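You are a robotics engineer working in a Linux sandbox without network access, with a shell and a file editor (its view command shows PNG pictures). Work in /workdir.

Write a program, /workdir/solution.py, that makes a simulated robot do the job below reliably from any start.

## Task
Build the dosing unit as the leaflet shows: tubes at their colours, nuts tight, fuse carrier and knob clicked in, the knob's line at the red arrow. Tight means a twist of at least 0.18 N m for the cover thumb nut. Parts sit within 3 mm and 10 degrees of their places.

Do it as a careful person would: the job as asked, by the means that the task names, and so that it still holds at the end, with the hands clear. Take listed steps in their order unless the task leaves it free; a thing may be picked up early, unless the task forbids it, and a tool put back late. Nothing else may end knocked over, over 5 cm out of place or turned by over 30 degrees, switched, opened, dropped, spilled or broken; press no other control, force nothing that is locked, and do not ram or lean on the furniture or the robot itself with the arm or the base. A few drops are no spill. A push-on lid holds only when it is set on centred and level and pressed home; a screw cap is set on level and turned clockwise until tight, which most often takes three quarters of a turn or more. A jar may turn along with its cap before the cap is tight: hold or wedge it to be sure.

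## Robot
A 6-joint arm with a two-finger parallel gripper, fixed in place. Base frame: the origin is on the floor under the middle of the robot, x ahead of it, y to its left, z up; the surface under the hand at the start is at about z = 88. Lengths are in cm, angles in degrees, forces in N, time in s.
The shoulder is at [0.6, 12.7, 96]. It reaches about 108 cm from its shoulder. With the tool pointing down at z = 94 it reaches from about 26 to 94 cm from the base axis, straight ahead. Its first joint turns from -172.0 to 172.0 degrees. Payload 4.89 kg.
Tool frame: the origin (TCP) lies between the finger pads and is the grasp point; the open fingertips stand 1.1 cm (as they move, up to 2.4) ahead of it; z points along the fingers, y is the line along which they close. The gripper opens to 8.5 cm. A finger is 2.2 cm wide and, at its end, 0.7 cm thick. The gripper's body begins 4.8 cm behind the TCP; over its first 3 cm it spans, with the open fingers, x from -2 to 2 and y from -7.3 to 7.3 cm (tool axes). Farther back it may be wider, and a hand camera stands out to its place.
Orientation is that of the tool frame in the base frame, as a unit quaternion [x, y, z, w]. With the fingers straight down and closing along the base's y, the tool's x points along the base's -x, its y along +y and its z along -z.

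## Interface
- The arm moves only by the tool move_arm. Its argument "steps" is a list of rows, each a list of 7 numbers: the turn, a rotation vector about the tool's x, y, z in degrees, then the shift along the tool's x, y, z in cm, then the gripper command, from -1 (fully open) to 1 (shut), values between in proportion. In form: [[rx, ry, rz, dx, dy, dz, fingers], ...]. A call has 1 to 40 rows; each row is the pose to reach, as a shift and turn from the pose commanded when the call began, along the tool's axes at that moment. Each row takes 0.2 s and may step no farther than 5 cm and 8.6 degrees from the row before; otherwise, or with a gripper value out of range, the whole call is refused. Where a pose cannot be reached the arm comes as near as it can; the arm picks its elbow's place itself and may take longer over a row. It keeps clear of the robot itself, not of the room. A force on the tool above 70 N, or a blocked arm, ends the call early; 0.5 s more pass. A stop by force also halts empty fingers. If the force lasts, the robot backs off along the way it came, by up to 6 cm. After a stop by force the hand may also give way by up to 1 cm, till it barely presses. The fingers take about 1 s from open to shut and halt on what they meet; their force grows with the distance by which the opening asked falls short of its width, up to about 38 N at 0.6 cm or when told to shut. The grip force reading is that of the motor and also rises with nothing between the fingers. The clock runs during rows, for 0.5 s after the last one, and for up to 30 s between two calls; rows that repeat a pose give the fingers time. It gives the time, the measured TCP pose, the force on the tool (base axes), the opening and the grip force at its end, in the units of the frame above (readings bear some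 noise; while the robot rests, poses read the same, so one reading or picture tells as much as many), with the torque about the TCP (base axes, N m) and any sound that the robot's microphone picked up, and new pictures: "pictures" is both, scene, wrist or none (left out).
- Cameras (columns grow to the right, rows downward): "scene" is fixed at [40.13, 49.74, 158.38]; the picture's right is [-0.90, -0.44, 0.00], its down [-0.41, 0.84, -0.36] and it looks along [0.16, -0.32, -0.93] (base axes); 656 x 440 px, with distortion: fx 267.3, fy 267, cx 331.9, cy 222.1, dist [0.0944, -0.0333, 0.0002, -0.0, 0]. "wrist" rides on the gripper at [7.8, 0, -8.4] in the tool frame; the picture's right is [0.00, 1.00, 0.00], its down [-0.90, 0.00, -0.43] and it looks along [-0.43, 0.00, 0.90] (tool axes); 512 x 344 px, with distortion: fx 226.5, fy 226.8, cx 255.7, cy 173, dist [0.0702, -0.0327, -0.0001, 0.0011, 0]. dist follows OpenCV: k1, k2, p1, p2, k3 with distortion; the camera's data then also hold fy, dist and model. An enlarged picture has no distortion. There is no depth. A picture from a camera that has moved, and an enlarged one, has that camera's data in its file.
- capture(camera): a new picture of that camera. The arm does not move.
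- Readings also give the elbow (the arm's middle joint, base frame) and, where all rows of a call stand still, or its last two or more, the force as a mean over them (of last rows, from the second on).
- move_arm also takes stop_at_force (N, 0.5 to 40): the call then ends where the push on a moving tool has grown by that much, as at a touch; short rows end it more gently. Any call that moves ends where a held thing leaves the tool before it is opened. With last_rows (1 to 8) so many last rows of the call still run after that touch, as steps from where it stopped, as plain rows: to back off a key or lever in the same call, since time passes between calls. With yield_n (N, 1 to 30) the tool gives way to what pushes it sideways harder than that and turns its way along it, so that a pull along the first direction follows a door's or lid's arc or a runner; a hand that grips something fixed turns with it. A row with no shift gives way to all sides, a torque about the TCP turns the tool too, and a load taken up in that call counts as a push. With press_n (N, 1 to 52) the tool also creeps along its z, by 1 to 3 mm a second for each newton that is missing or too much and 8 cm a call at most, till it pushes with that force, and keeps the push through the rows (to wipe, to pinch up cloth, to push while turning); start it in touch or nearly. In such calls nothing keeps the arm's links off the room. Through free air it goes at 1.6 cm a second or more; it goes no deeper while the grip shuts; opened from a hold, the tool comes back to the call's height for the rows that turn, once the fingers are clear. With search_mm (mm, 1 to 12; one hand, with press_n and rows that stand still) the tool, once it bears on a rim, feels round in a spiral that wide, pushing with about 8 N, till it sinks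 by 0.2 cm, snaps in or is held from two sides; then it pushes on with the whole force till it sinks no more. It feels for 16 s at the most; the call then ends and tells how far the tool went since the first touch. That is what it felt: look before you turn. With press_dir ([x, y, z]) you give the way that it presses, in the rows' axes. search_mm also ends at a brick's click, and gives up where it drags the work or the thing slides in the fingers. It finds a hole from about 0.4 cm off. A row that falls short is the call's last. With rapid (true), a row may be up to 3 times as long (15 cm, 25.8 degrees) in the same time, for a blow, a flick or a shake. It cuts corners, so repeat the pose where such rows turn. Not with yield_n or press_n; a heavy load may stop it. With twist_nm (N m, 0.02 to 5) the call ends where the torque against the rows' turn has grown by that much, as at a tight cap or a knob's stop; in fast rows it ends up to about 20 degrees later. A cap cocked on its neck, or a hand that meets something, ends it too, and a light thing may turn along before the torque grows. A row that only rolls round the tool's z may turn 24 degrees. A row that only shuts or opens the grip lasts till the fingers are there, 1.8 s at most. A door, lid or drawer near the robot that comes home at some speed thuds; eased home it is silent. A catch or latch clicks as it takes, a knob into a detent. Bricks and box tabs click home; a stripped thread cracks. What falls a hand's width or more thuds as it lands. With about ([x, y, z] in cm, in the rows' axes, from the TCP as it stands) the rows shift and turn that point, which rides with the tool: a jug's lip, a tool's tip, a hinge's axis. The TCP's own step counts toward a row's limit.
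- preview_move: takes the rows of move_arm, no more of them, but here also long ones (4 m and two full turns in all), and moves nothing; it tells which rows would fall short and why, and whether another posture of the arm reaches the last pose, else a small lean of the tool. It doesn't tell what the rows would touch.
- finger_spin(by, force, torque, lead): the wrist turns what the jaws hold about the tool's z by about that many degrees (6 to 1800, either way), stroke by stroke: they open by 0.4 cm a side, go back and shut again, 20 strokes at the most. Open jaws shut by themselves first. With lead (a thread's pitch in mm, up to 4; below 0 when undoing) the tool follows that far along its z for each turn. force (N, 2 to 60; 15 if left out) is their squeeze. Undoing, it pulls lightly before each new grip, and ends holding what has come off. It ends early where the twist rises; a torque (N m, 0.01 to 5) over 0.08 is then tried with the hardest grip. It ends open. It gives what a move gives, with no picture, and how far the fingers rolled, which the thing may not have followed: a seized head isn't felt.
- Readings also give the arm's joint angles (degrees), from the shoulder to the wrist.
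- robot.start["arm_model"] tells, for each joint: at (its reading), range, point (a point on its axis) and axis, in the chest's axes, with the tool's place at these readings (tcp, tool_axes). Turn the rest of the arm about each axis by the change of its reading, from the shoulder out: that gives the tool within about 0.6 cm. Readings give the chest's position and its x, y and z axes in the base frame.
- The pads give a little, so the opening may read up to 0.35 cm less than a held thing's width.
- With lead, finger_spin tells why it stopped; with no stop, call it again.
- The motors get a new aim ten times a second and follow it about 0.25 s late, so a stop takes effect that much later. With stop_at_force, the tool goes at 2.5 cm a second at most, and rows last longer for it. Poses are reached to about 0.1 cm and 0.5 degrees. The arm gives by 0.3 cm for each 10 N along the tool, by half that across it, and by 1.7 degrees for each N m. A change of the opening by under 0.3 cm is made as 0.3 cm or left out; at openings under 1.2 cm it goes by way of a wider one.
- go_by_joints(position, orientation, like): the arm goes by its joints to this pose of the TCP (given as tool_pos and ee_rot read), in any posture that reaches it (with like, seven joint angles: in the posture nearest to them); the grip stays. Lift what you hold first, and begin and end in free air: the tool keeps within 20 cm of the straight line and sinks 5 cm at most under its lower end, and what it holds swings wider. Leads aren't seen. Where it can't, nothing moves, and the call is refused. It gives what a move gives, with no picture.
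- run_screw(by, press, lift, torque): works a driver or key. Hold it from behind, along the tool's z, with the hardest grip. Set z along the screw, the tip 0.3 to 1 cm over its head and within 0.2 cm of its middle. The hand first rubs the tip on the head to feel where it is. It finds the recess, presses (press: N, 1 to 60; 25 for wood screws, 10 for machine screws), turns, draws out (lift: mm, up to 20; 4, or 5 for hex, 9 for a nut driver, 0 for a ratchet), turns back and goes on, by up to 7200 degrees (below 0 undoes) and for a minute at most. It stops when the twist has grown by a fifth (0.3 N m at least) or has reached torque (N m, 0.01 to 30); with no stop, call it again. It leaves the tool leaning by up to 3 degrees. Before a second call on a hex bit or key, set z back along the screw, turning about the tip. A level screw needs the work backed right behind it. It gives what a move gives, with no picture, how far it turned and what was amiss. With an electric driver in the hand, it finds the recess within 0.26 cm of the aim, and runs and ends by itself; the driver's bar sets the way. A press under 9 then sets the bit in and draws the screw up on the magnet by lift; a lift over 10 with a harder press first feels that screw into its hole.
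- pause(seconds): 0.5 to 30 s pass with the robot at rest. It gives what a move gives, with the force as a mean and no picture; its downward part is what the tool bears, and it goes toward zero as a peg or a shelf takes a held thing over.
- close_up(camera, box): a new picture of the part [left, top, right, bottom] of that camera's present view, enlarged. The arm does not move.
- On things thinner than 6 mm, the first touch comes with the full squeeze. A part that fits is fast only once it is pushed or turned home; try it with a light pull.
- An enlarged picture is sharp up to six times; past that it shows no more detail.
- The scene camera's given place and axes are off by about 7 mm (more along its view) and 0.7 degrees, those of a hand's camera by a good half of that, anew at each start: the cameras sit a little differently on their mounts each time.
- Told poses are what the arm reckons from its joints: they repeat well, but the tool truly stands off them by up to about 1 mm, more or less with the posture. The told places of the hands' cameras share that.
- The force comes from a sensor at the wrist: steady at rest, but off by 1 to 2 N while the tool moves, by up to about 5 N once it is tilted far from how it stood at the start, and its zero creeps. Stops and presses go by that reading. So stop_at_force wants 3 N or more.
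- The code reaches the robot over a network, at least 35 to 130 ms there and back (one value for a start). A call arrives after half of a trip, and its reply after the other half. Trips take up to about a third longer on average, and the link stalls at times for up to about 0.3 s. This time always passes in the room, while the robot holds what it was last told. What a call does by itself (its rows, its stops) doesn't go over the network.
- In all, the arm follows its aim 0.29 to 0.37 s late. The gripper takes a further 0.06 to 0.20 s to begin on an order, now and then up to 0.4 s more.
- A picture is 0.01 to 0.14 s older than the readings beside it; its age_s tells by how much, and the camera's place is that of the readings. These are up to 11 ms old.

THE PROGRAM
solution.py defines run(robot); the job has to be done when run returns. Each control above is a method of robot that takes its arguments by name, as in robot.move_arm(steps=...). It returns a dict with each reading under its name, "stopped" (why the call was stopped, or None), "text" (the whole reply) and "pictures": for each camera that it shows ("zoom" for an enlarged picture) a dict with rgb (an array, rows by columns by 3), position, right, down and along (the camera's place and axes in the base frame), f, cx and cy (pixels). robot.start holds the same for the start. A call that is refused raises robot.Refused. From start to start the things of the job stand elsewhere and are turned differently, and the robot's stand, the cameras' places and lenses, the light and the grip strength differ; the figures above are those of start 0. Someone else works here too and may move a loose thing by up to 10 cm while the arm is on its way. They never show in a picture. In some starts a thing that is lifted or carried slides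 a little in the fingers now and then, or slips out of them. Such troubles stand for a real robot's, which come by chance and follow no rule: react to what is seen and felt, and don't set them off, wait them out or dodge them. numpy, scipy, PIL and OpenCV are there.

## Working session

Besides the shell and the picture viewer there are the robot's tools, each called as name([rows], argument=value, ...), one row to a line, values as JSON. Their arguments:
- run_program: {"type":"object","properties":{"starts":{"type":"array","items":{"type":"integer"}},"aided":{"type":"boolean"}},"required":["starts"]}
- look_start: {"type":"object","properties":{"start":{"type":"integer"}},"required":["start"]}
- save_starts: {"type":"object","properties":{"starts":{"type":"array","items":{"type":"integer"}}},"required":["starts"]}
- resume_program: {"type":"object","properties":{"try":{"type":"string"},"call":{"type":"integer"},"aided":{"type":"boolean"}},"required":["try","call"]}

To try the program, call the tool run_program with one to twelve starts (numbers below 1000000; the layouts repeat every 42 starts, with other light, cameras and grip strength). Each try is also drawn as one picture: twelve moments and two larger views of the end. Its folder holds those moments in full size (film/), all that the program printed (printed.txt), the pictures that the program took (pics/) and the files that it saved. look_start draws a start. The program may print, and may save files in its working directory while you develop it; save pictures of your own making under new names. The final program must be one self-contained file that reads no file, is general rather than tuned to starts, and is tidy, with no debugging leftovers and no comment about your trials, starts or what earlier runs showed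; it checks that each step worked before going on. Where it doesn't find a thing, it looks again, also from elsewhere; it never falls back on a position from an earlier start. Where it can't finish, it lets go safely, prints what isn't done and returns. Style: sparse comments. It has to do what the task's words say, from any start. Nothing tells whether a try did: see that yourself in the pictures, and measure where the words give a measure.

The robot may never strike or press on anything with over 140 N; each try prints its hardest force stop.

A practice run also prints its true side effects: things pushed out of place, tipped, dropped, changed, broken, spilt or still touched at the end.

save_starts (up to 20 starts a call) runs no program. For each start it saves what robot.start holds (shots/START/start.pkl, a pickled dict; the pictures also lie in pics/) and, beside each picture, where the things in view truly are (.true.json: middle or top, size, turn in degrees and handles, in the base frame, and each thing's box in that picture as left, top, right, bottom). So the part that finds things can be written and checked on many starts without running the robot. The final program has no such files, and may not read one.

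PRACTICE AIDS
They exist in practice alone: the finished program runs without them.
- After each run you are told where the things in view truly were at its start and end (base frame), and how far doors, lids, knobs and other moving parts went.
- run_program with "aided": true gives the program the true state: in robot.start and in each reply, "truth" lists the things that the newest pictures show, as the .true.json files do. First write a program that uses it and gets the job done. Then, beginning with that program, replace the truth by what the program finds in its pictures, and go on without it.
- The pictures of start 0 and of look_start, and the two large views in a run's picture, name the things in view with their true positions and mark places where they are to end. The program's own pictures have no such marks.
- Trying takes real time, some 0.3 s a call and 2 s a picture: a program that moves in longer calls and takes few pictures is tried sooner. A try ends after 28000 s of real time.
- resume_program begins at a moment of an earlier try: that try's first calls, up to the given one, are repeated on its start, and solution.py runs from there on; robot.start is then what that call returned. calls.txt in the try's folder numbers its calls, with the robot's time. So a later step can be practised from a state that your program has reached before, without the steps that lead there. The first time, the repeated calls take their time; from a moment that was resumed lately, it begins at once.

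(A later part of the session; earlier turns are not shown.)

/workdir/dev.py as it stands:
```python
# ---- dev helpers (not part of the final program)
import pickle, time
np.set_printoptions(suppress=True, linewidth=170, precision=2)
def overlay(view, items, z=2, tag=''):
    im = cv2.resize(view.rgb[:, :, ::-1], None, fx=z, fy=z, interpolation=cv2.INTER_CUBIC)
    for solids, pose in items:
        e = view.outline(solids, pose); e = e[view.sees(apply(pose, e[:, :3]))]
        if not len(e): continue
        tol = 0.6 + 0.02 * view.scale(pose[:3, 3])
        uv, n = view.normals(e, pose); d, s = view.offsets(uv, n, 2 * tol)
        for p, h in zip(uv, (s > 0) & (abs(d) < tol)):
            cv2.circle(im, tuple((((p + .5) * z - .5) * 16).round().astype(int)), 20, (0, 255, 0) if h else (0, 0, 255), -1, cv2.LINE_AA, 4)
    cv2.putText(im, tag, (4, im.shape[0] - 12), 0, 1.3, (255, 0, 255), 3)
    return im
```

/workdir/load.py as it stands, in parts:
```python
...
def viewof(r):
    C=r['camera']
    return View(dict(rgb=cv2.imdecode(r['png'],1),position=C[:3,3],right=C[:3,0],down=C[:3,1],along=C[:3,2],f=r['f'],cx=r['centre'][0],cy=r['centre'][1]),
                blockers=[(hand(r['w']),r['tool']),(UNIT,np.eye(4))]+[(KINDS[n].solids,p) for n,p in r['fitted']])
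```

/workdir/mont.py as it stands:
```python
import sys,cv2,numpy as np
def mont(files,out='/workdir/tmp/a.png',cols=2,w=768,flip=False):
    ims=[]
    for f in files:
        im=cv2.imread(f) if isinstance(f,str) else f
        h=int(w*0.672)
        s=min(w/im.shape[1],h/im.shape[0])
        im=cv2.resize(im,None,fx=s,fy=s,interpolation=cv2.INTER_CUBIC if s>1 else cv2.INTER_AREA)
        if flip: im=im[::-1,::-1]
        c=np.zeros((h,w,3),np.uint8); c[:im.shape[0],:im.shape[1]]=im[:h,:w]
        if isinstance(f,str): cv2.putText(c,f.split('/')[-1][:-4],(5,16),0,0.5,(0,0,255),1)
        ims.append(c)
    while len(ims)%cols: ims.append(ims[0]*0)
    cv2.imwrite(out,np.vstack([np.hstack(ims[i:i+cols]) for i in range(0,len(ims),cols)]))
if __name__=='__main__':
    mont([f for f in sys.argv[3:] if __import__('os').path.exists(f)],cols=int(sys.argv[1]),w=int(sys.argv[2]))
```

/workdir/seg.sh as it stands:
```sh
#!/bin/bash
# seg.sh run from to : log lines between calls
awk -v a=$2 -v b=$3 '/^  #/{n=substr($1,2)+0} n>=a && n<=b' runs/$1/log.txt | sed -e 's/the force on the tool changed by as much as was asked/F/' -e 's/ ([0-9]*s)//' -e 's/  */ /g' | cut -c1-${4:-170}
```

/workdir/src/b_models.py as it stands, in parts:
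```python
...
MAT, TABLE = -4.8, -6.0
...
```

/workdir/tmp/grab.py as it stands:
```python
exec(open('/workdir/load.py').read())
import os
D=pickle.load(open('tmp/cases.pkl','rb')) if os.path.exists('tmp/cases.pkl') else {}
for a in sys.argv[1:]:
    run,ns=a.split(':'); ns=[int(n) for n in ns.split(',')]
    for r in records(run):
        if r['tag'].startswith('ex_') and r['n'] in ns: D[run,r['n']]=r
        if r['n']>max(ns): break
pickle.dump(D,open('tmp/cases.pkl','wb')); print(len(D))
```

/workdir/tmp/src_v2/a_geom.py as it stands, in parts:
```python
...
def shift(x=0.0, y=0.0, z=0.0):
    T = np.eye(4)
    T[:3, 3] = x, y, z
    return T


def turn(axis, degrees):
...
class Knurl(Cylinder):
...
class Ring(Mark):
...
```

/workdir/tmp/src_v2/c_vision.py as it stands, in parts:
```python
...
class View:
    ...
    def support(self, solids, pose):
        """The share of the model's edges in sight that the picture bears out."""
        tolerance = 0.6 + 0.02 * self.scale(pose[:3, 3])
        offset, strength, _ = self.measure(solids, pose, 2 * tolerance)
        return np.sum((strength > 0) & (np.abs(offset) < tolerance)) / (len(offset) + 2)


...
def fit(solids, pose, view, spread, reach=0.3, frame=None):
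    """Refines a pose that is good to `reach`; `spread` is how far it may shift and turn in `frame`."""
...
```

View /workdir/tmp/a.png

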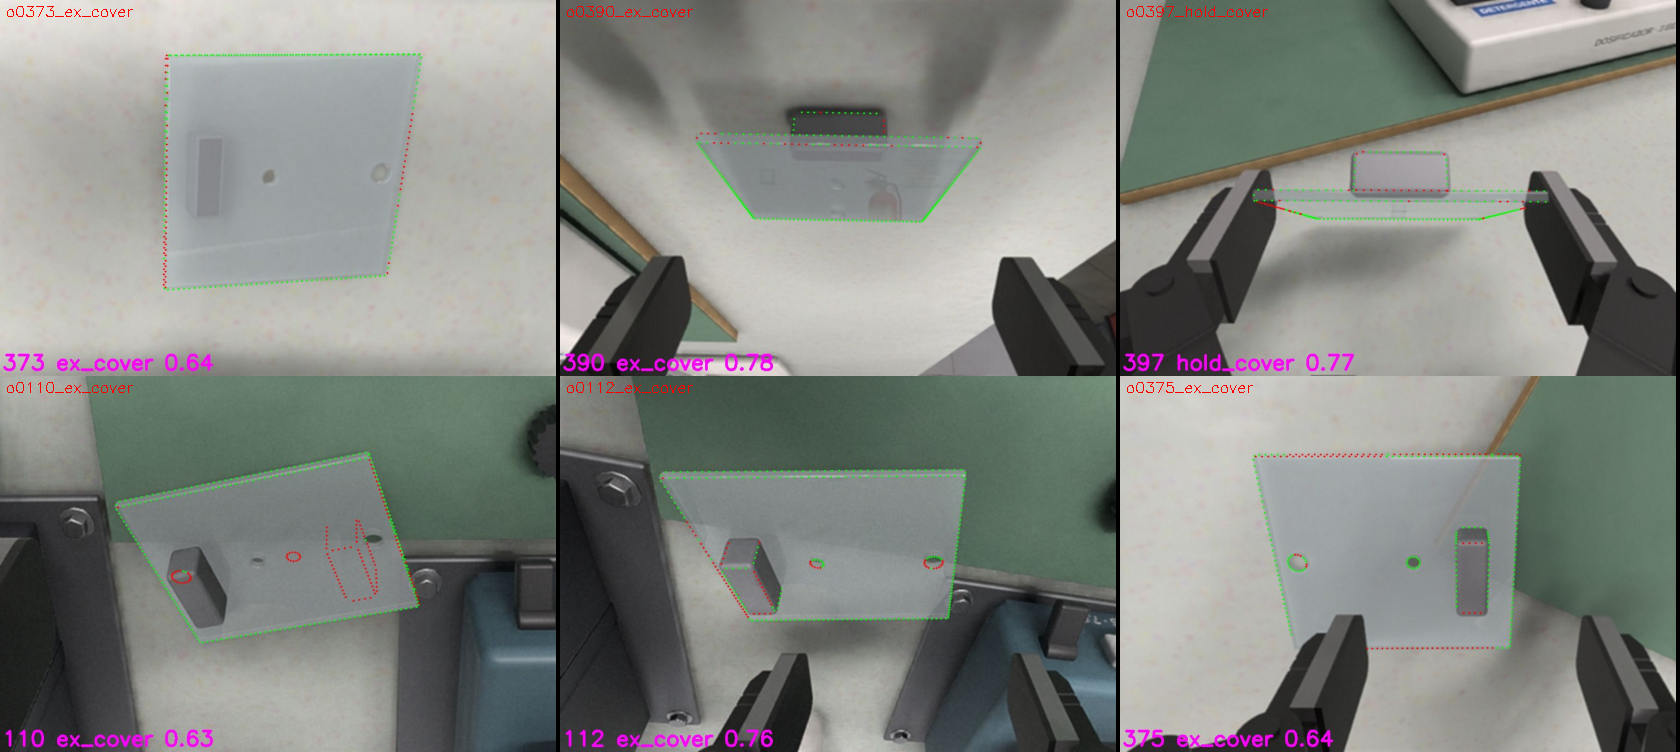

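```bash
cd /workdir && ./seg.sh 021_start12 416 720 | grep -v "0\.[0-6][0-9]$" | grep -E "^(exam|anyh|plan|MISH)|TEST|reach" | cut -c1-190 | head -24; echo; ./seg.sh 021_start27 986 1100 | grep -v "0\.[0-6][0-9]$" | grep -E "^(exam|anyh|plan|MISH|seat|=====)|TEST" | cut -c1-150 | head -30;  python3 mont.py 3 560 $(ls runs/021_start12/o04[2-9]*_gl.jpg | head -3) $(ls runs/021_start27/o10[4-9]*_gl.jpg | head -3)
```

```text
 #418 t815 steps=6 [ 6.89 -13.3 8.98] y-66 l0 j38 F[0.0, -0.7, 0.5] M0.0 w3.96 g0.0 heard: thud | TEST left the tool
MISHAP 418 it left the fingers
anyhow 425 nut [ 15.9 -42.81 -3.11] yaw115.9 tilt54.7 0.76
anyhow 426 nut [-2.82 -5.64 3.39] yaw-90.1 tilt66.8 0.78
anyhow 429 nut [ 26.65 -11.13 -1.28] yaw-90.0 tilt81.1 0.75
anyhow 443 nut [ 18.98 -10.7 -3.31] yaw171.6 tilt56.0 0.79
anyhow 462 nut [ -4.43 -17.51 2.24] yaw-106.1 tilt55.4 0.76
anyhow 465 nut [ 18.45 -58.19 0.26] yaw134.7 tilt36.8 0.79
plan NONE [array([ 15.59, -22.75, -3.9 ]), array([ 18.45, -58.73, 0.98])]
MISHAP 465 there was no room to take it
anyhow 471 nut [ 16.92 -43.91 -5.02] yaw-174.5 tilt40.8 0.78
anyhow 474 nut [ 15.46 -52.78 -2.16] yaw90.4 tilt63.4 0.70
anyhow 476 nut [ 17.76 -50.37 2.4 ] yaw72.3 tilt88.2 0.76
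anyhow 483 nut [ 8.3 -44.22 -1.48] yaw133.1 tilt58.3 0.75
anyhow 486 nut [ -2.08 -17.58 2.33] yaw-92.8 tilt55.5 0.72
anyhow 511 nut [ 17.21 -44. -5.43] yaw171.7 tilt30.4 0.83
plan 8.1 w2.5 [ 15.59 -22.75 -3.9 ] yaw-3 lean10 tip [0.69 0. 0.46] -> [ -3. -32. -4.8] yaw-15.0 tilt0.0
examine 513 nut [ 15.6 -22.8 -3.9] [ 15.66 -22.79 -4.8 ] yaw-2.8 tilt0.0 0.92
plan 8.0 w2.5 [ 15.66 -22.79 -3.9 ] yaw-3 lean10 tip [0.49 0. 0.43] -> [ -3. -32. -4.8] yaw-15.0 tilt0.0
plan 0.8 w2.5 [ -3. -32. -3.9] yaw-15 lean0 tip [0. 0. 0.35] -> [4.56 0. 2.9 ] yaw0.0 tilt0.0
examine 525 nut [ -3. -32. -3.9] [ -2.93 -32.03 -4.8 ] yaw5.3 tilt0.0 0.94
plan 0.8 w2.5 [ -2.93 -32.03 -3.9 ] yaw-15 lean0 tip [ 0. -0. 0.35] -> [4.56 0. 2.9 ] yaw20.0 tilt0.0
plan NONE [array([ 17.66, -44. , -4.65])]
MISHAP 538 there was no room to take it

===== nut [ 4.56 11.8 2.9 ] call 988 real 6654 cpu 2396
plan 0.8 w2.5 [ 3.97 -22.78 -3.9 ] yaw-23 lean0 tip [ 0. -0. 0.35] -> [ 4.56 11.8 2.9 ] yaw20.0 tilt0.0
MISHAP 990 it is no longer there
anyhow 1003 nut [ -2.66 -17.33 4.07] yaw-90.0 tilt71.9 0.76
anyhow 1042 nut [ -2.73 -17.53 2.41] yaw-107.8 tilt57.4 0.72
anyhow 1046 nut [ -3.95 -17.21 1.91] yaw-110.9 tilt57.4 0.72
anyhow 1053 nut [ 17.06 -43.99 -5.32] yaw157.7 tilt29.9 0.79
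plan 0.8 w2.5 [ 9.83 -22.81 -3.9 ] yaw-3 lean0 tip [0. 0. 0.35] -> [ 4.56 11.8 2.9 ] yaw20.0 tilt0.0
examine 1055 nut [ 9.8 -22.8 -3.9] [ 9.8 -22.8 -4.8] yaw-2.8 tilt0.0 0.90
plan 0.8 w2.5 [ 9.8 -22.8 -3.9] yaw-3 lean0 tip [0. 0. 0.35] -> [ 4.56 11.8 2.9 ] yaw20.0 tilt0.0
seated 1068 nut [ 0.02 -0.02 0.03 0.07 0.24 0.07] 0.88
===== nut [4.56 0. 2.9 ] call 1068 real 6927 cpu 2492
plan 8.2 w2.5 [ 15.63 -22.8 -3.9 ] yaw-23 lean10 tip [ 0.27 -0.1 0.39] -> [-21. -12. -6.] yaw-15.0 tilt0.0
examine 1070 nut [ 15.6 -22.8 -3.9] [ 15.6 -22.81 -4.8 ] yaw-2.8 tilt0.0 0.92
plan 8.0 w2.5 [ 15.6 -22.81 -3.9 ] yaw-23 lean10 tip [ 0.46 -0.17 0.43] -> [-21. -12. -6.] yaw-15.0 tilt0.0
plan 0.8 w2.5 [-21. -12. -5.1] yaw-35 lean0 tip [ 0. -0. 0.35] -> [4.56 0. 2.9 ] yaw0.0 tilt0.0
examine 1083 nut [-21. -12. -5.1] [-20.97 -12.04 -6.01] yaw5.0 tilt0.0 0.83
anyhow 1083 nut [-20.96 -12.04 -6.03] yaw-15.0 tilt0.2 0.84
plan 0.8 w2.5 [-20.97 -12.04 -5.11] yaw-35 lean0 tip [ 0. -0. 0.35] -> [4.56 0. 2.9 ] yaw20.0 tilt0.0
seated 1096 nut [ 0.02 0.01 0. -0.02 0.13 -0.65] 0.84
===== nut [ 4.56 -11.8 2.9 ] call 1096 real 7033 cpu 2500
plan NONE [array([ 17.51, -43.99, -4.54])]
MISHAP 1096 there was no room to take it
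```

View /workdir/tmp/a.png

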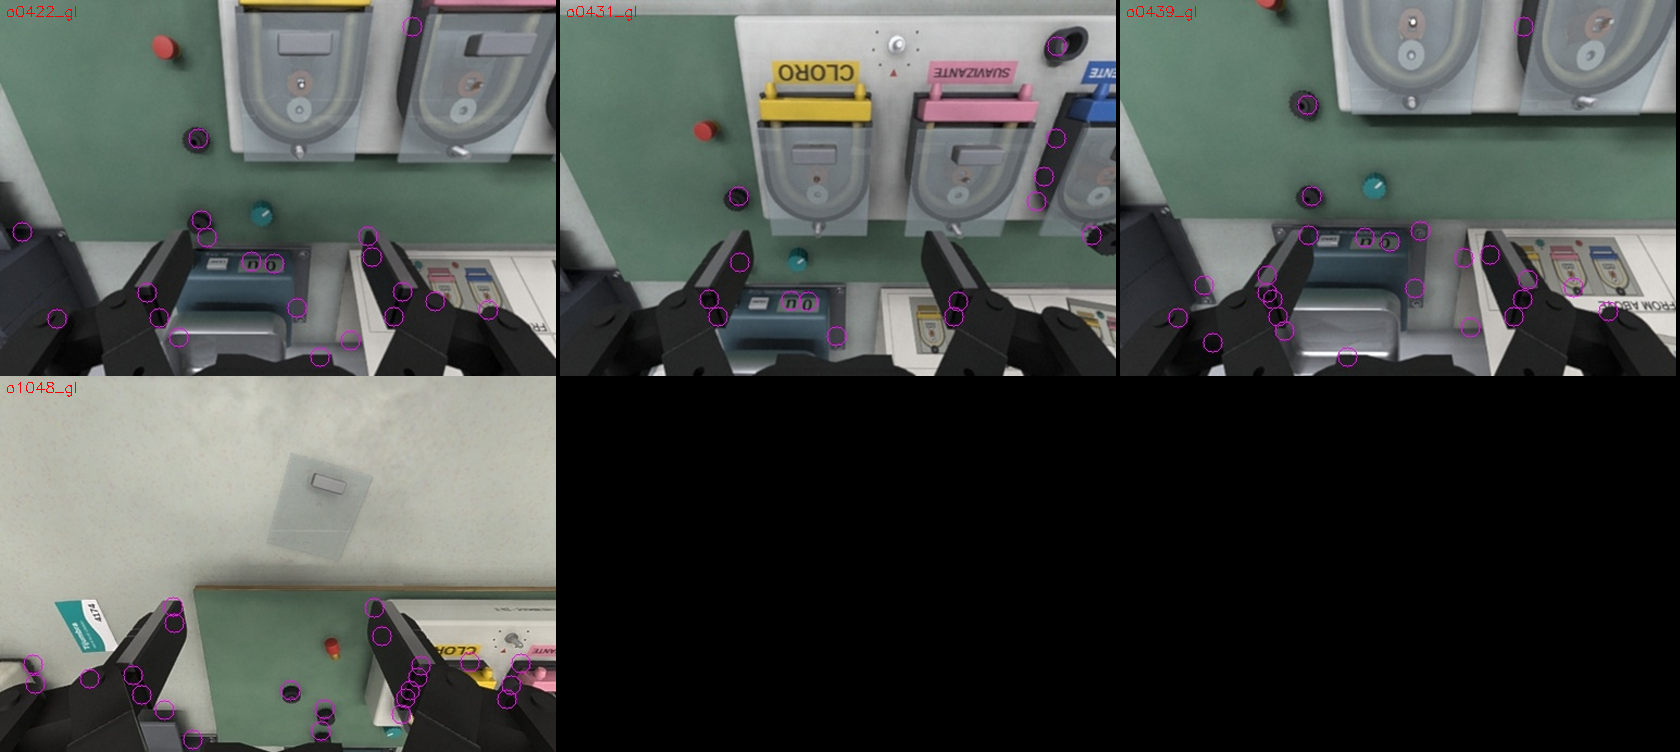

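```bash
cd /workdir && grep -E "^(examine|anyhow) [0-9]+ nut" runs/021_start12/log.txt | awk '{s=$0; gsub(/[][]/," ",s); n=split(s,a," "); if(a[1]=="examine"){on=(a[5]>5&&a[5]<14&&a[4]>0&&a[4]<8)} if(on)print}' | head -12 | cut -c1-130; grep -E "^(examine|anyhow) [0-9]+ nut" runs/021_start27/log.txt | awk '{s=$0; gsub(/[][]/," ",s); n=split(s,a," "); if(a[1]=="examine"){on=(a[5]>-31&&a[5]<-26&&a[4]>2&&a[4]<8)} if(on)print}' | head -12 | cut -c1-130; R=runs/021_start12; python3 mont.py 3 560 $R/o0425_any.jpg $R/o0426_any.jpg $R/o0443_any.jpg $R/o0511_any.jpg $R/o0465_any.jpg $R/o0462_any.jpg
```

```text
examine 437 nut [2.9 7.6 1.2] [2.61 8.53 0.  ] yaw6.8 tilt0.0 0.11
anyhow 437 nut [2.72 6.71 2.04] yaw-89.8 tilt27.1 0.20
examine 581 nut [3.  7.6 1.1] [2.54 8.45 0.  ] yaw8.1 tilt0.0 0.12
anyhow 581 nut [2.88 7.   1.73] yaw-86.6 tilt23.7 0.22
examine 602 nut [5.8 5.4 0.9] [ 5.55  5.56 -0.  ] yaw1.0 tilt0.0 0.10
anyhow 602 nut [3.19 5.08 1.94] yaw-175.8 tilt54.1 0.24
examine 751 nut [5.5 5.7 0.9] [5.32 5.8  0.  ] yaw0.5 tilt0.0 0.10
anyhow 751 nut [2.98 5.31 2.14] yaw-179.3 tilt56.8 0.15
examine 765 nut [2.9 7.6 1.2] [3.31 8.46 0.  ] yaw11.6 tilt0.0 0.12
anyhow 765 nut [2.79 6.92 1.91] yaw-85.1 tilt25.3 0.19
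examine 798 nut [3.  7.7 1.1] [2.54 8.48 0.  ] yaw6.9 tilt0.0 0.11
anyhow 798 nut [2.19 5.93 2.86] yaw-104.3 tilt22.3 0.15
examine 995 nut [  4.9 -27.9  -3.9] [  5.1  -28.01  -4.8 ] yaw6.6 tilt0.0 0.56
anyhow 995 nut [  5.11 -28.11  -4.12] yaw147.3 tilt10.6 0.49
examine 1011 nut [  4.6 -28.3  -3.9] [  4.92 -28.14  -4.81] yaw6.6 tilt0.0 0.58
anyhow 1011 nut [  5.17 -28.09  -4.79] yaw-165.7 tilt0.2 0.51
examine 1021 nut [  4.8 -27.4  -3.9] [  5.02 -27.77  -4.81] yaw6.8 tilt0.0 0.51
anyhow 1021 nut [  5.05 -27.76  -4.81] yaw126.5 tilt13.3 0.46
examine 1027 nut [  5.2 -27.4  -3.9] [  5.18 -27.84  -4.81] yaw7.1 tilt0.0 0.47
anyhow 1027 nut [  5.11 -27.94  -4.5 ] yaw114.1 tilt4.4 0.45
examine 1039 nut [  4.9 -28.2  -3.9] [  5.05 -28.1   -4.8 ] yaw6.9 tilt0.0 0.62
anyhow 1039 nut [  5.17 -28.1   -5.13] yaw-173.4 tilt0.4 0.68
examine 1049 nut [  4.  -28.2  -3.9] [  4.69 -28.07  -4.8 ] yaw7.2 tilt0.0 0.53
anyhow 1049 nut [  5.28 -28.05  -5.24] yaw-173.3 tilt0.1 0.63
```

View /workdir/tmp/a.png

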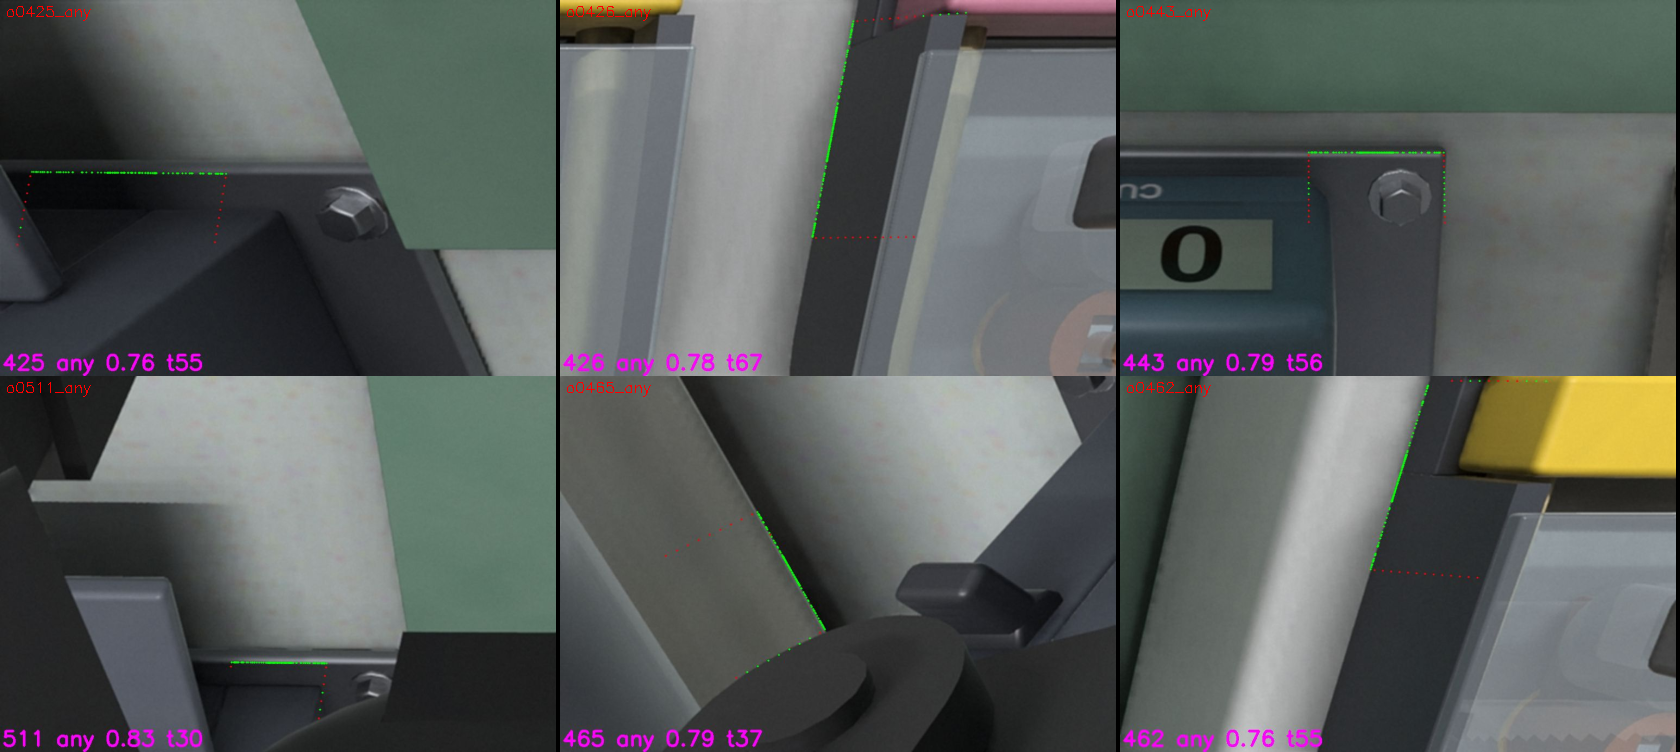

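```bash
cd /workdir && ./seg.sh 021_start12 418 512 | grep -B1 "^glance" | grep -v "^--" | cut -c1-60 | paste - - | head -16;  R=runs/021_start27; python3 mont.py 3 560 $R/o0995_ex_nut.jpg $R/o1039_ex_nut.jpg $R/o1055_ex_nut.jpg $(ls runs/021_start12/o04[4-5]*_gl.jpg | head -3)
```

```text
 #421 t821 steps=12 [ 6.94 -13.36 11.99] y0 l0 j-28 F[0.4, 0	glance 422 ['nut']
 #430 t841 steps=5 [ 0. -10.07 11.99] y-0 l0 j-28 F[0.0, -1.	glance 431 ['nut']
 #438 t855 steps=6 [ 10.46 -12.69 11.94] y-0 l0 j-27 F[0.2, 	glance 439 ['nut']
 #445 t871 steps=10 [ -4.24 -32.04 11.98] y-0 l0 j-44 F[-0.2	glance 446 ['nut']
 #451 t883 steps=14 [-0.14 9.97 12.03] y-0 l0 j-13 F[0.0, -1	glance 452 ['nut']
 #456 t895 steps=14 [ 2.44 -30.65 11.96] y-0 l0 j-40 F[0.9, 	glance 457 ['nut']
 #468 t946 steps=7 [ -5.46 -41.5 12.06] y-0 l0 j-49 F[1.5, -	glance 469 ['nut']
 #480 t974 steps=7 [ 2.35 -30.55 11.94] y-0 l0 j-40 F[-0.5, 	glance 481 ['nut']
 #491 t996 steps=5 [ -4.33 -31.97 11.97] y1 l0 j-44 F[1.1, -	glance 492 ['nut']
 #498 t1009 steps=10 [ 10.41 -12.62 12. ] y0 l0 j-27 F[0.8, 	glance 499 ['nut']
 #506 t1027 steps=12 [-20.3 -30.07 12.02] y0 l0 j-53 F[0.5, 	glance 507 ['nut']
```

View /workdir/tmp/a.png

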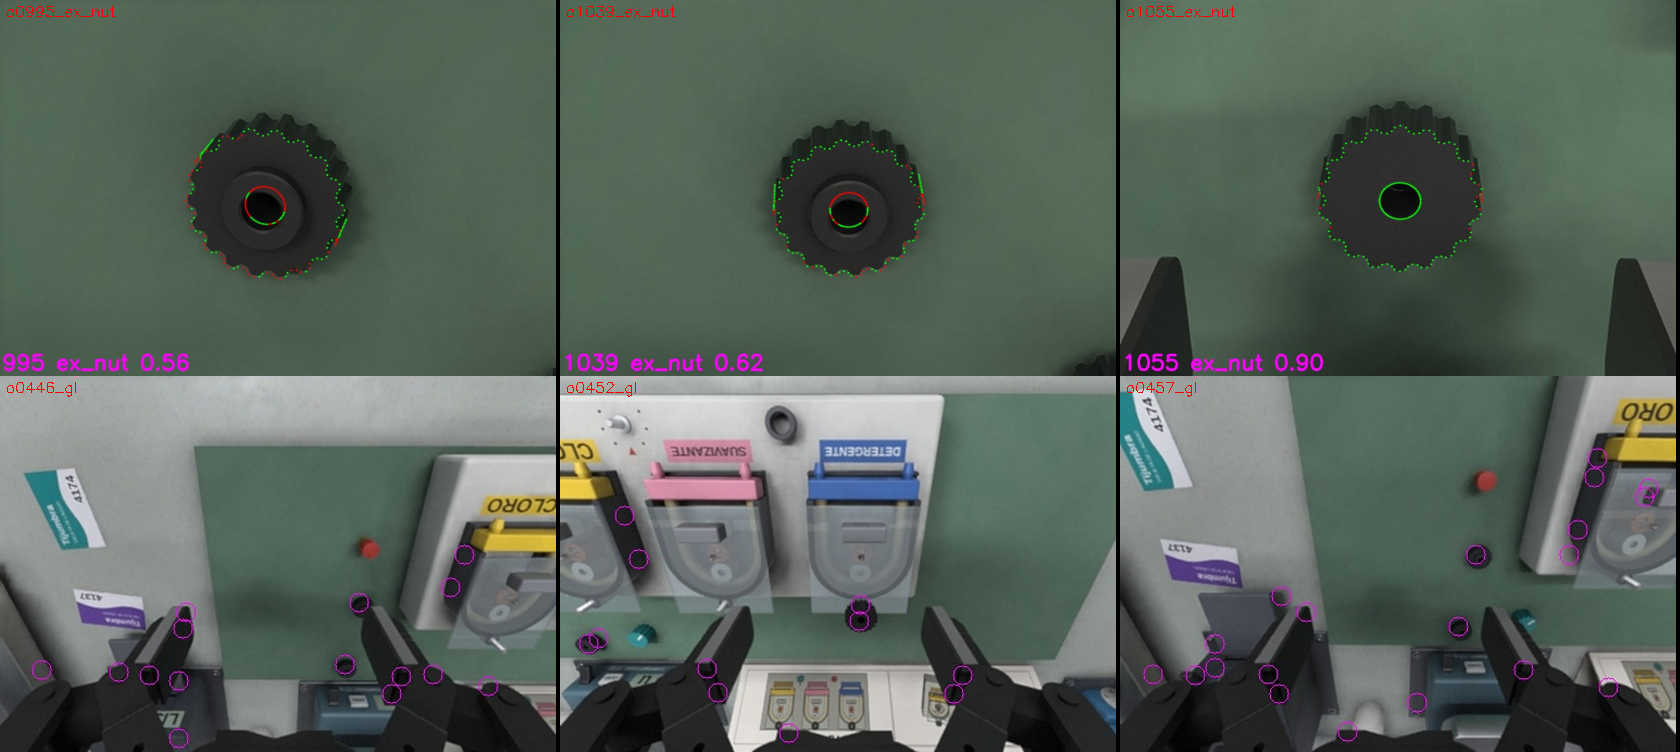

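```bash
cd /workdir && ls runs/021_start12/film | tr '\n' ' '; ./seg.sh 021_start12 414 419 | cut -c1-120; ./seg.sh 021_start12 540 1610 | grep -B1 "^glance" | grep -v "^--" | cut -c1-50 | paste - - | awk '{gsub(/[][]/," "); print $4,$5,$7,$(NF-1)}' | sort -u -k1,2 | tr '\n' ';'
```

```text
00_0s.png 01_87s.png 02_148s.png 03_305s.png 04_582s.png 05_898s.png 06_1105s.png 07_1514s.png 08_2074s.png 09_2688s.png 10_2979s.png 11_3323s.png  #414 t808 steps=4 stop_a=10 [ 8.72 -23.31 2. ] y-70 l0 j37 F[0.1, -1.0, 0.9] M0.03 w3.46 g0.1 
 #415 t810 steps=1 stop_a=8 [ 8.73 -23.31 -2.06] y-70 l0 j37 F[0.4, -0.5, 1.1] M0.03 w3.46 g0.1 
 #416 t812 steps=3 [ 8.73 -23.31 -2.05] y-70 l0 j37 F[0.1, -0.6, 1.2] M0.03 w2.48 g37.7 
 #417 t813 steps=3 [ 8.73 -23.31 1.95] y-70 l0 j37 F[0.4, -1.4, -0.8] M0.0 w2.48 g37.1 
 #418 t815 steps=6 [ 6.89 -13.3 8.98] y-66 l0 j38 F[0.0, -0.7, 0.5] M0.0 w3.96 g0.0 heard: thud | TEST left the tool
MISHAP 418 it left the fingers
 #419 t817 steps=3 [ 6.91 -13.3 9. ] y-66 l0 j38 F[-0.6, -0.7, 0.5] M0.01 w4.55 g0.3 
-0.01 -9.95 y-0 760;-0.01 10. y90 1568;-0.01 9.96 y90 1219;-0.02 -10.02 y-0 577;-0.02 -10.04 y0 1145;-0.03 -9.94 y-0 793;-0.03 10.12 y0 1140;-0.04 10.03 y90 865;-0.05 10.2 y0 1356;-0.06 -10.02 y0 939;-0.06 -34.21 y90 1495;-0.06 -9.82 y0 1361;-0.06 -9.94 y90 1531;-0.07 9.96 y-0 594;-0.1 9.98 y0 910;-11.93 -24.33 y90 1271;-11.98 -24.33 y90 643;-12.03 39.63 y90 1313;-12.06 39.69 y90 1604;-12.11 -24.28 y90 1523;-20.22 30. y0 1487;-20.24 -29.91 y0 740;-20.25 -30.02 y-0 834;-20.25 -30.14 y-0 1094;-20.26 -0.01 y0 1003;-20.29 30.08 y0 1390;-20.3 -0.1 y-0 599;-20.3 -30.02 y0 995;-20.3 0.05 y0 1473;-20.3 30. y0 1033;-20.31 -0.02 y0 800;-20.32 -0.06 y0 922;-20.32 -30.05 y-0 583;-20.33 -29.91 y0 1189;-20.33 29.97 y0 930;-20.34 -0.02 y-0 1069;-20.34 -0.05 y0 1153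;-20.34 -29.97 y0 1459;-20.34 0.18 y0 1368;-20.34 29.85 y0 611;-20.34 29.93 y0 1174;-20.35 0.09 y0 749;-20.36 29.92 y-0 818;-20.36 30. y-0 771;-20.37 -29.95 y0 1407;-20.46 29.94 y-0 1119;-27.94 37.66 y90 1607;-27.95 -22.26 y90 1281;-28. 37.59 y90 1316;-28. 7.6 y91 890;-28.01 -22.35 y90 670;-28.03 7.63 y90 1578;-28.07 -22.3 y90 1549;-28.07 7.53 y90 1246;-39.04 -25.1 y-0 688;-4.14 31.98 y0 1478;-4.19 -32.03 y-0 826;-4.25 -31.93 y-0 562;-4.26 -31.89 y0 1182;-4.26 32.03 y0 1029;-4.27 -32.01 y-0 1083;-4.27 32.14 y0 1385;-4.31 -31.96 y0 1438;-4.32 31.99 y0 915;-4.32 32.04 y-0 604;-4.32 32.06 y0 1167;-4.33 -31.99 y0 753;-4.35 -32.01 y0 956;-4.36 -32.05 y-0 980;-4.37 32.03 y0 813;-4.39 -32. y-0 1398;-4.51 32.04 y-0 1115;-4.56 4.22 y0 1350;-4.76 -6.66 y0 1056;-4.89 -16.68 y-0 964;-4.93 -16.66 y90 1044;-6.23 14.04 y0 902;-6.5 1.85 y-90 1328;-6.5 1.89 y90 1213;-6.57 1.86 y0 1132;-6.57 2. y-0 781;-6.6 1.99 y90 860;0. -10. y0 1062;0. -10.02 y-0 974;0. 10.06 y-0 1074;0.01 -9.99 y90 652;0.01 10.05 y0 1007;0.01 10.08 y-0 767;0.01 9.9 y0 1470;0.02 -9.95 y0 1452;0.05 10.04 y0 787;0.06 -10.02 y90 871;0.06 -9.97 y90 1225;0.06 10.03 y-90 1339;0.1 -34.08 y-0 542;0.12 -34.16 y0 1414;0.17 -34.09 y90 619;10.41 -12.64 y-0 988;10.42 -12.61 y-0 1077;10.43 -12.6 y0 1159;10.43 -12.61 y-0 1376;10.43 -12.65 y0 948;10.43 -12.7 y0 1446;10.45 -12.62 y-0 570;10.48 -12.68 y-0 807;10.71 34.98 y-0 842;10.84 34.92 y0 946;10.85 34.96 y-0 608;10.86 34.87 y0 1199;10.86 34.92 y0 1405;10.88 34.88 y0 1041;10.97 34.85 y0 1485;14.17 12.05 y0 804;14.19 12.01 y0 927;14.19 12.07 y0 1157;14.2 12.1 y-0 591;14.21 11.94 y-0 1091;14.21 12.02 y0 1026;14.21 12.11 y0 1373;14.24 11.89 y0 1467;2.3 -30.57 y0 1426;2.3 -30.61 y0 1013;2.32 -30.64 y0 1202;2.37 -30.63 y-0 551;2.4 -30.59 y-0 1102;2.43 -30.58 y-0 845;3.44 -28.35 y90 1511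;3.53 -28.29 y90 1301;3.59 -28.33 y90 633;6.85 19.72 y90 1268;6.92 43.74 y90 1326;6.96 -6.28 y90 1541;6.97 -6.32 y90 1237;6.98 19.65 y90 1574;7. -6.25 y90 882;7.04 -6.34 y90 664;7.04 43.58 y90 1602;arm was on 719;
```

```bash
cd /workdir && R=runs/021_start12; python3 mont.py 3 600 $R/o0591_gl.jpg $R/o0608_gl.jpg $R/o0604_gl.jpg $R/o0664_gl.jpg $R/o1268_gl.jpg $R/film/11_3323s.png
```

```text
(no output)
```

View /workdir/tmp/a.png

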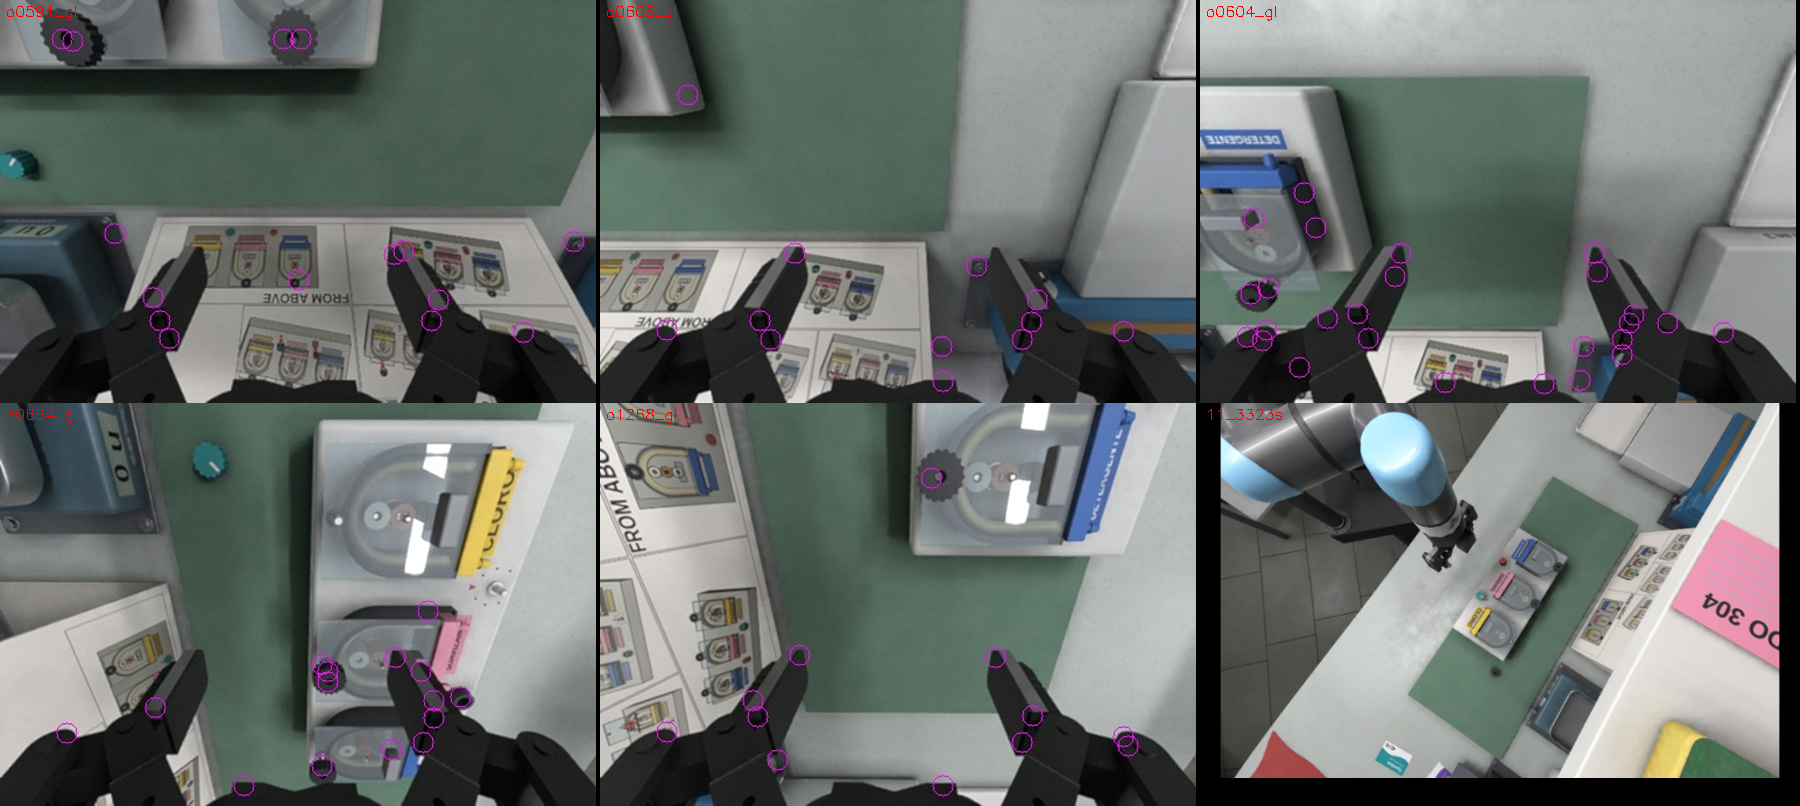

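```bash
cd /workdir && export OMP_NUM_THREADS=1 OPENBLAS_NUM_THREADS=1; grep -E "^examine 4[2-6][0-9] nut" runs/021_start12/log.txt | awk '{s=$0; gsub(/[][]/," ",s); n=split(s,a," "); if(a[5]>-25&&a[5]<-19&&a[4]>0&&a[4]<7)print}' | cut -c1-110; python3 tmp/grab.py 021_start27:995,1011,1021,1027,1039,1049,1055,1003,1053 021_start12:423,424,425,426,443,462,465,511,348; cat > tmp/t10.py <<'EOF'
exec(open('/workdir/load.py').read())
D=pickle.load(open('tmp/cases.pkl','rb')); ims=[]
for n in (995,1011,1021,1027,1039,1049):
    r=D['021_start27',n]; v=viewof(r); best=[]
    for h in (.3,.35,.4,.45,.5):
        K=[Knurl(1.323,1.205,18,(h,1.4))]
        P=max((fit(K,shift(5.1,-28.05,MAT+1.4)@turn('z',a)@turn('x',180),v,[.3,.3,.01,.1,.1,10]) for a in (-7,0,7)),key=lambda P:v.support(K,P))
        rb=max((v.support([Ring(b,0)],P),b) for b in np.arange(.55,.72,.01)); ri=max((v.support([Ring(b,0)],P),b) for b in np.arange(.28,.4,.01))
        best.append((round(v.support(K,P),2),h,np.round(rb,2),np.round(ri,2)))
    print(n,*best)
    ims.append(cv2.convertScaleAbs(v.rgb[60:290,130:380,::-1],alpha=2))
mont(ims,cols=3,w=500)
EOF
python3 tmp/t10.py | sed 's/np.float64//g; s/array//g'
```

```text
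examine 423 nut [  5.4 -21.5  -3.9] [  5.74 -21.81  -4.8 ] yaw-0.0 tilt0.0 0.46
examine 432 nut [  5.1 -21.3  -3.9] [  5.54 -21.62  -4.81] yaw-5.1 tilt0.0 0.49
examine 440 nut [  5.7 -21.4  -3.9] [  5.7  -21.69  -4.81] yaw-5.5 tilt0.0 0.52
examine 447 nut [  4.8 -22.5  -3.9] [  5.44 -21.95  -4.8 ] yaw-5.3 tilt0.0 0.65
examine 458 nut [  5.3 -22.2  -3.9] [  5.57 -21.94  -4.8 ] yaw-5.7 tilt0.0 0.47
30Traceback (most recent call last):
  File "/workdir/tmp/t10.py", line 8, in <module>
    rb=max((v.support([Ring(b,0)],P),b) for b in np.arange(.55,.72,.01)); ri=max((v.support([Ring(b,0)],P),b) for b in np.arange(.28,.4,.01))
  File "/workdir/tmp/t10.py", line 8, in <genexpr>
    rb=max((v.support([Ring(b,0)],P),b) for b in np.arange(.55,.72,.01)); ri=max((v.support([Ring(b,0)],P),b) for b in np.arange(.28,.4,.01))
            ~~~~~~~~~^^^^^^^^^^^^^^^
  File "/workdir/src/c_vision.py", line 90, in support
    offset, strength, _ = self.measure(solids, pose, 2 * tolerance)
                          ~~~~~~~~~~~~^^^^^^^^^^^^^^^^^^^^^^^^^^^^^
  File "/workdir/src/c_vision.py", line 74, in measure
    edges = self.outline(solids, pose)
  File "/workdir/src/c_vision.py", line 51, in outline
    return edges[~hidden(solids, edges[:, :3], eye)]
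                  ~~~~~~^^^^^^^^^^^^^^^^^^^^^^^^^^^
  File "/workdir/src/a_geom.py", line 244, in hidden
    a, b = (np.array([[s.lo + 0.01 for s in solids], [s.hi - 0.01 for s in solids]])[:, :, None] - points) / ray
            ~~~~~~~~~~~~~~~~~~~~~~~~~~~~~~~~~~~~~~~~~~~~~~~~~~~~~~~~~~~~~~~~~~~~~~~~~~~~~~~~~~~~~^~~~~~~~
ValueError: operands could not be broadcast together with shapes (2,0,1) (74,3) 
```

View /workdir/tmp/a.png

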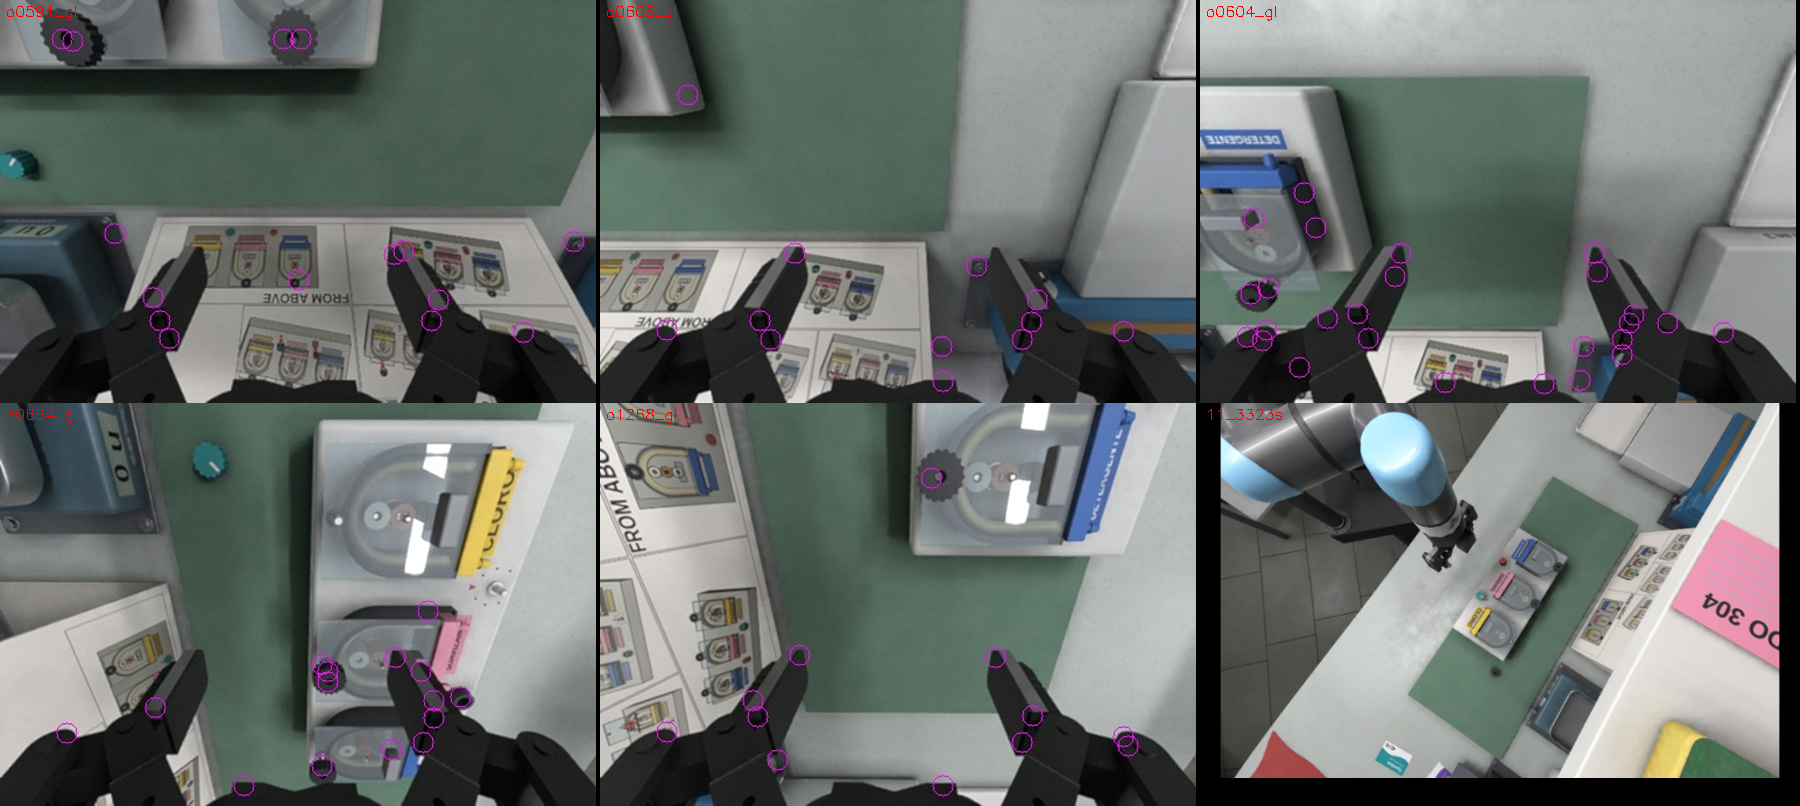

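```bash
cd /workdir && export OMP_NUM_THREADS=1 OPENBLAS_NUM_THREADS=1; sed -i 's/\[Ring(b,0)\]/[Ring(b,0),Box((9,10),(9,10),(9,10),drawn=False)]/g' tmp/t10.py; python3 tmp/t10.py | sed 's/np.float64//g; s/array//g; s/[][()]//g'
```

```text
995 0.84, 0.3, 0.98, 0.67, 0.94, 0.35 0.84, 0.35, 0.98, 0.68, 0.96, 0.36 0.85, 0.4, 0.78, 0.64, 0.92, 0.34 0.86, 0.45, 0.79, 0.65, 0.75, 0.38 0.88, 0.5, 0.57, 0.64, 0.69, 0.37
1011 0.88, 0.3, 0.77, 0.69, 0.76, 0.34 0.9, 0.35, 0.94, 0.69, 0.95, 0.35 0.91, 0.4, 0.79, 0.7 , 0.95, 0.34 0.92, 0.45, 0.78, 0.66, 0.66, 0.36 0.92, 0.5, 0.49, 0.65, 0.42, 0.35
1021 0.91, 0.3, 0.61, 0.68, 0.48, 0.35 0.89, 0.35, 0.78, 0.71, 0.95, 0.35 0.87, 0.4, 0.77, 0.71, 0.71, 0.36 0.88, 0.45, 0.75, 0.68, 0.6 , 0.37 0.22, 0.5, 0.62, 0.69, 0.68, 0.35
1027 0.93, 0.3, 0.68, 0.69, 0.61, 0.32 0.93, 0.35, 0.89, 0.69, 0.95, 0.34 0.93, 0.4, 0.71, 0.66, 0.7 , 0.36 0.95, 0.45, 0.69, 0.67, 0.75, 0.37 0.93, 0.5, 0.41, 0.7 , 0.44, 0.33
1039 0.88, 0.3, 0.94, 0.67, 0.96, 0.34 0.88, 0.35, 0.98, 0.68, 0.96, 0.36 0.87, 0.4, 0.83, 0.69, 0.96, 0.34 0.88, 0.45, 0.83, 0.65, 0.65, 0.36 0.88, 0.5, 0.56, 0.64, 0.59, 0.37
1049 0.87, 0.3, 0.61, 0.67, 0.5 , 0.28 0.89, 0.35, 0.59, 0.67, 0.94, 0.34 0.89, 0.4, 0.56, 0.71, 0.93, 0.32 0.87, 0.45, 0.56, 0.69, 0.42, 0.36 0.87, 0.5, 0.32, 0.68, 0.5, 0.3
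```

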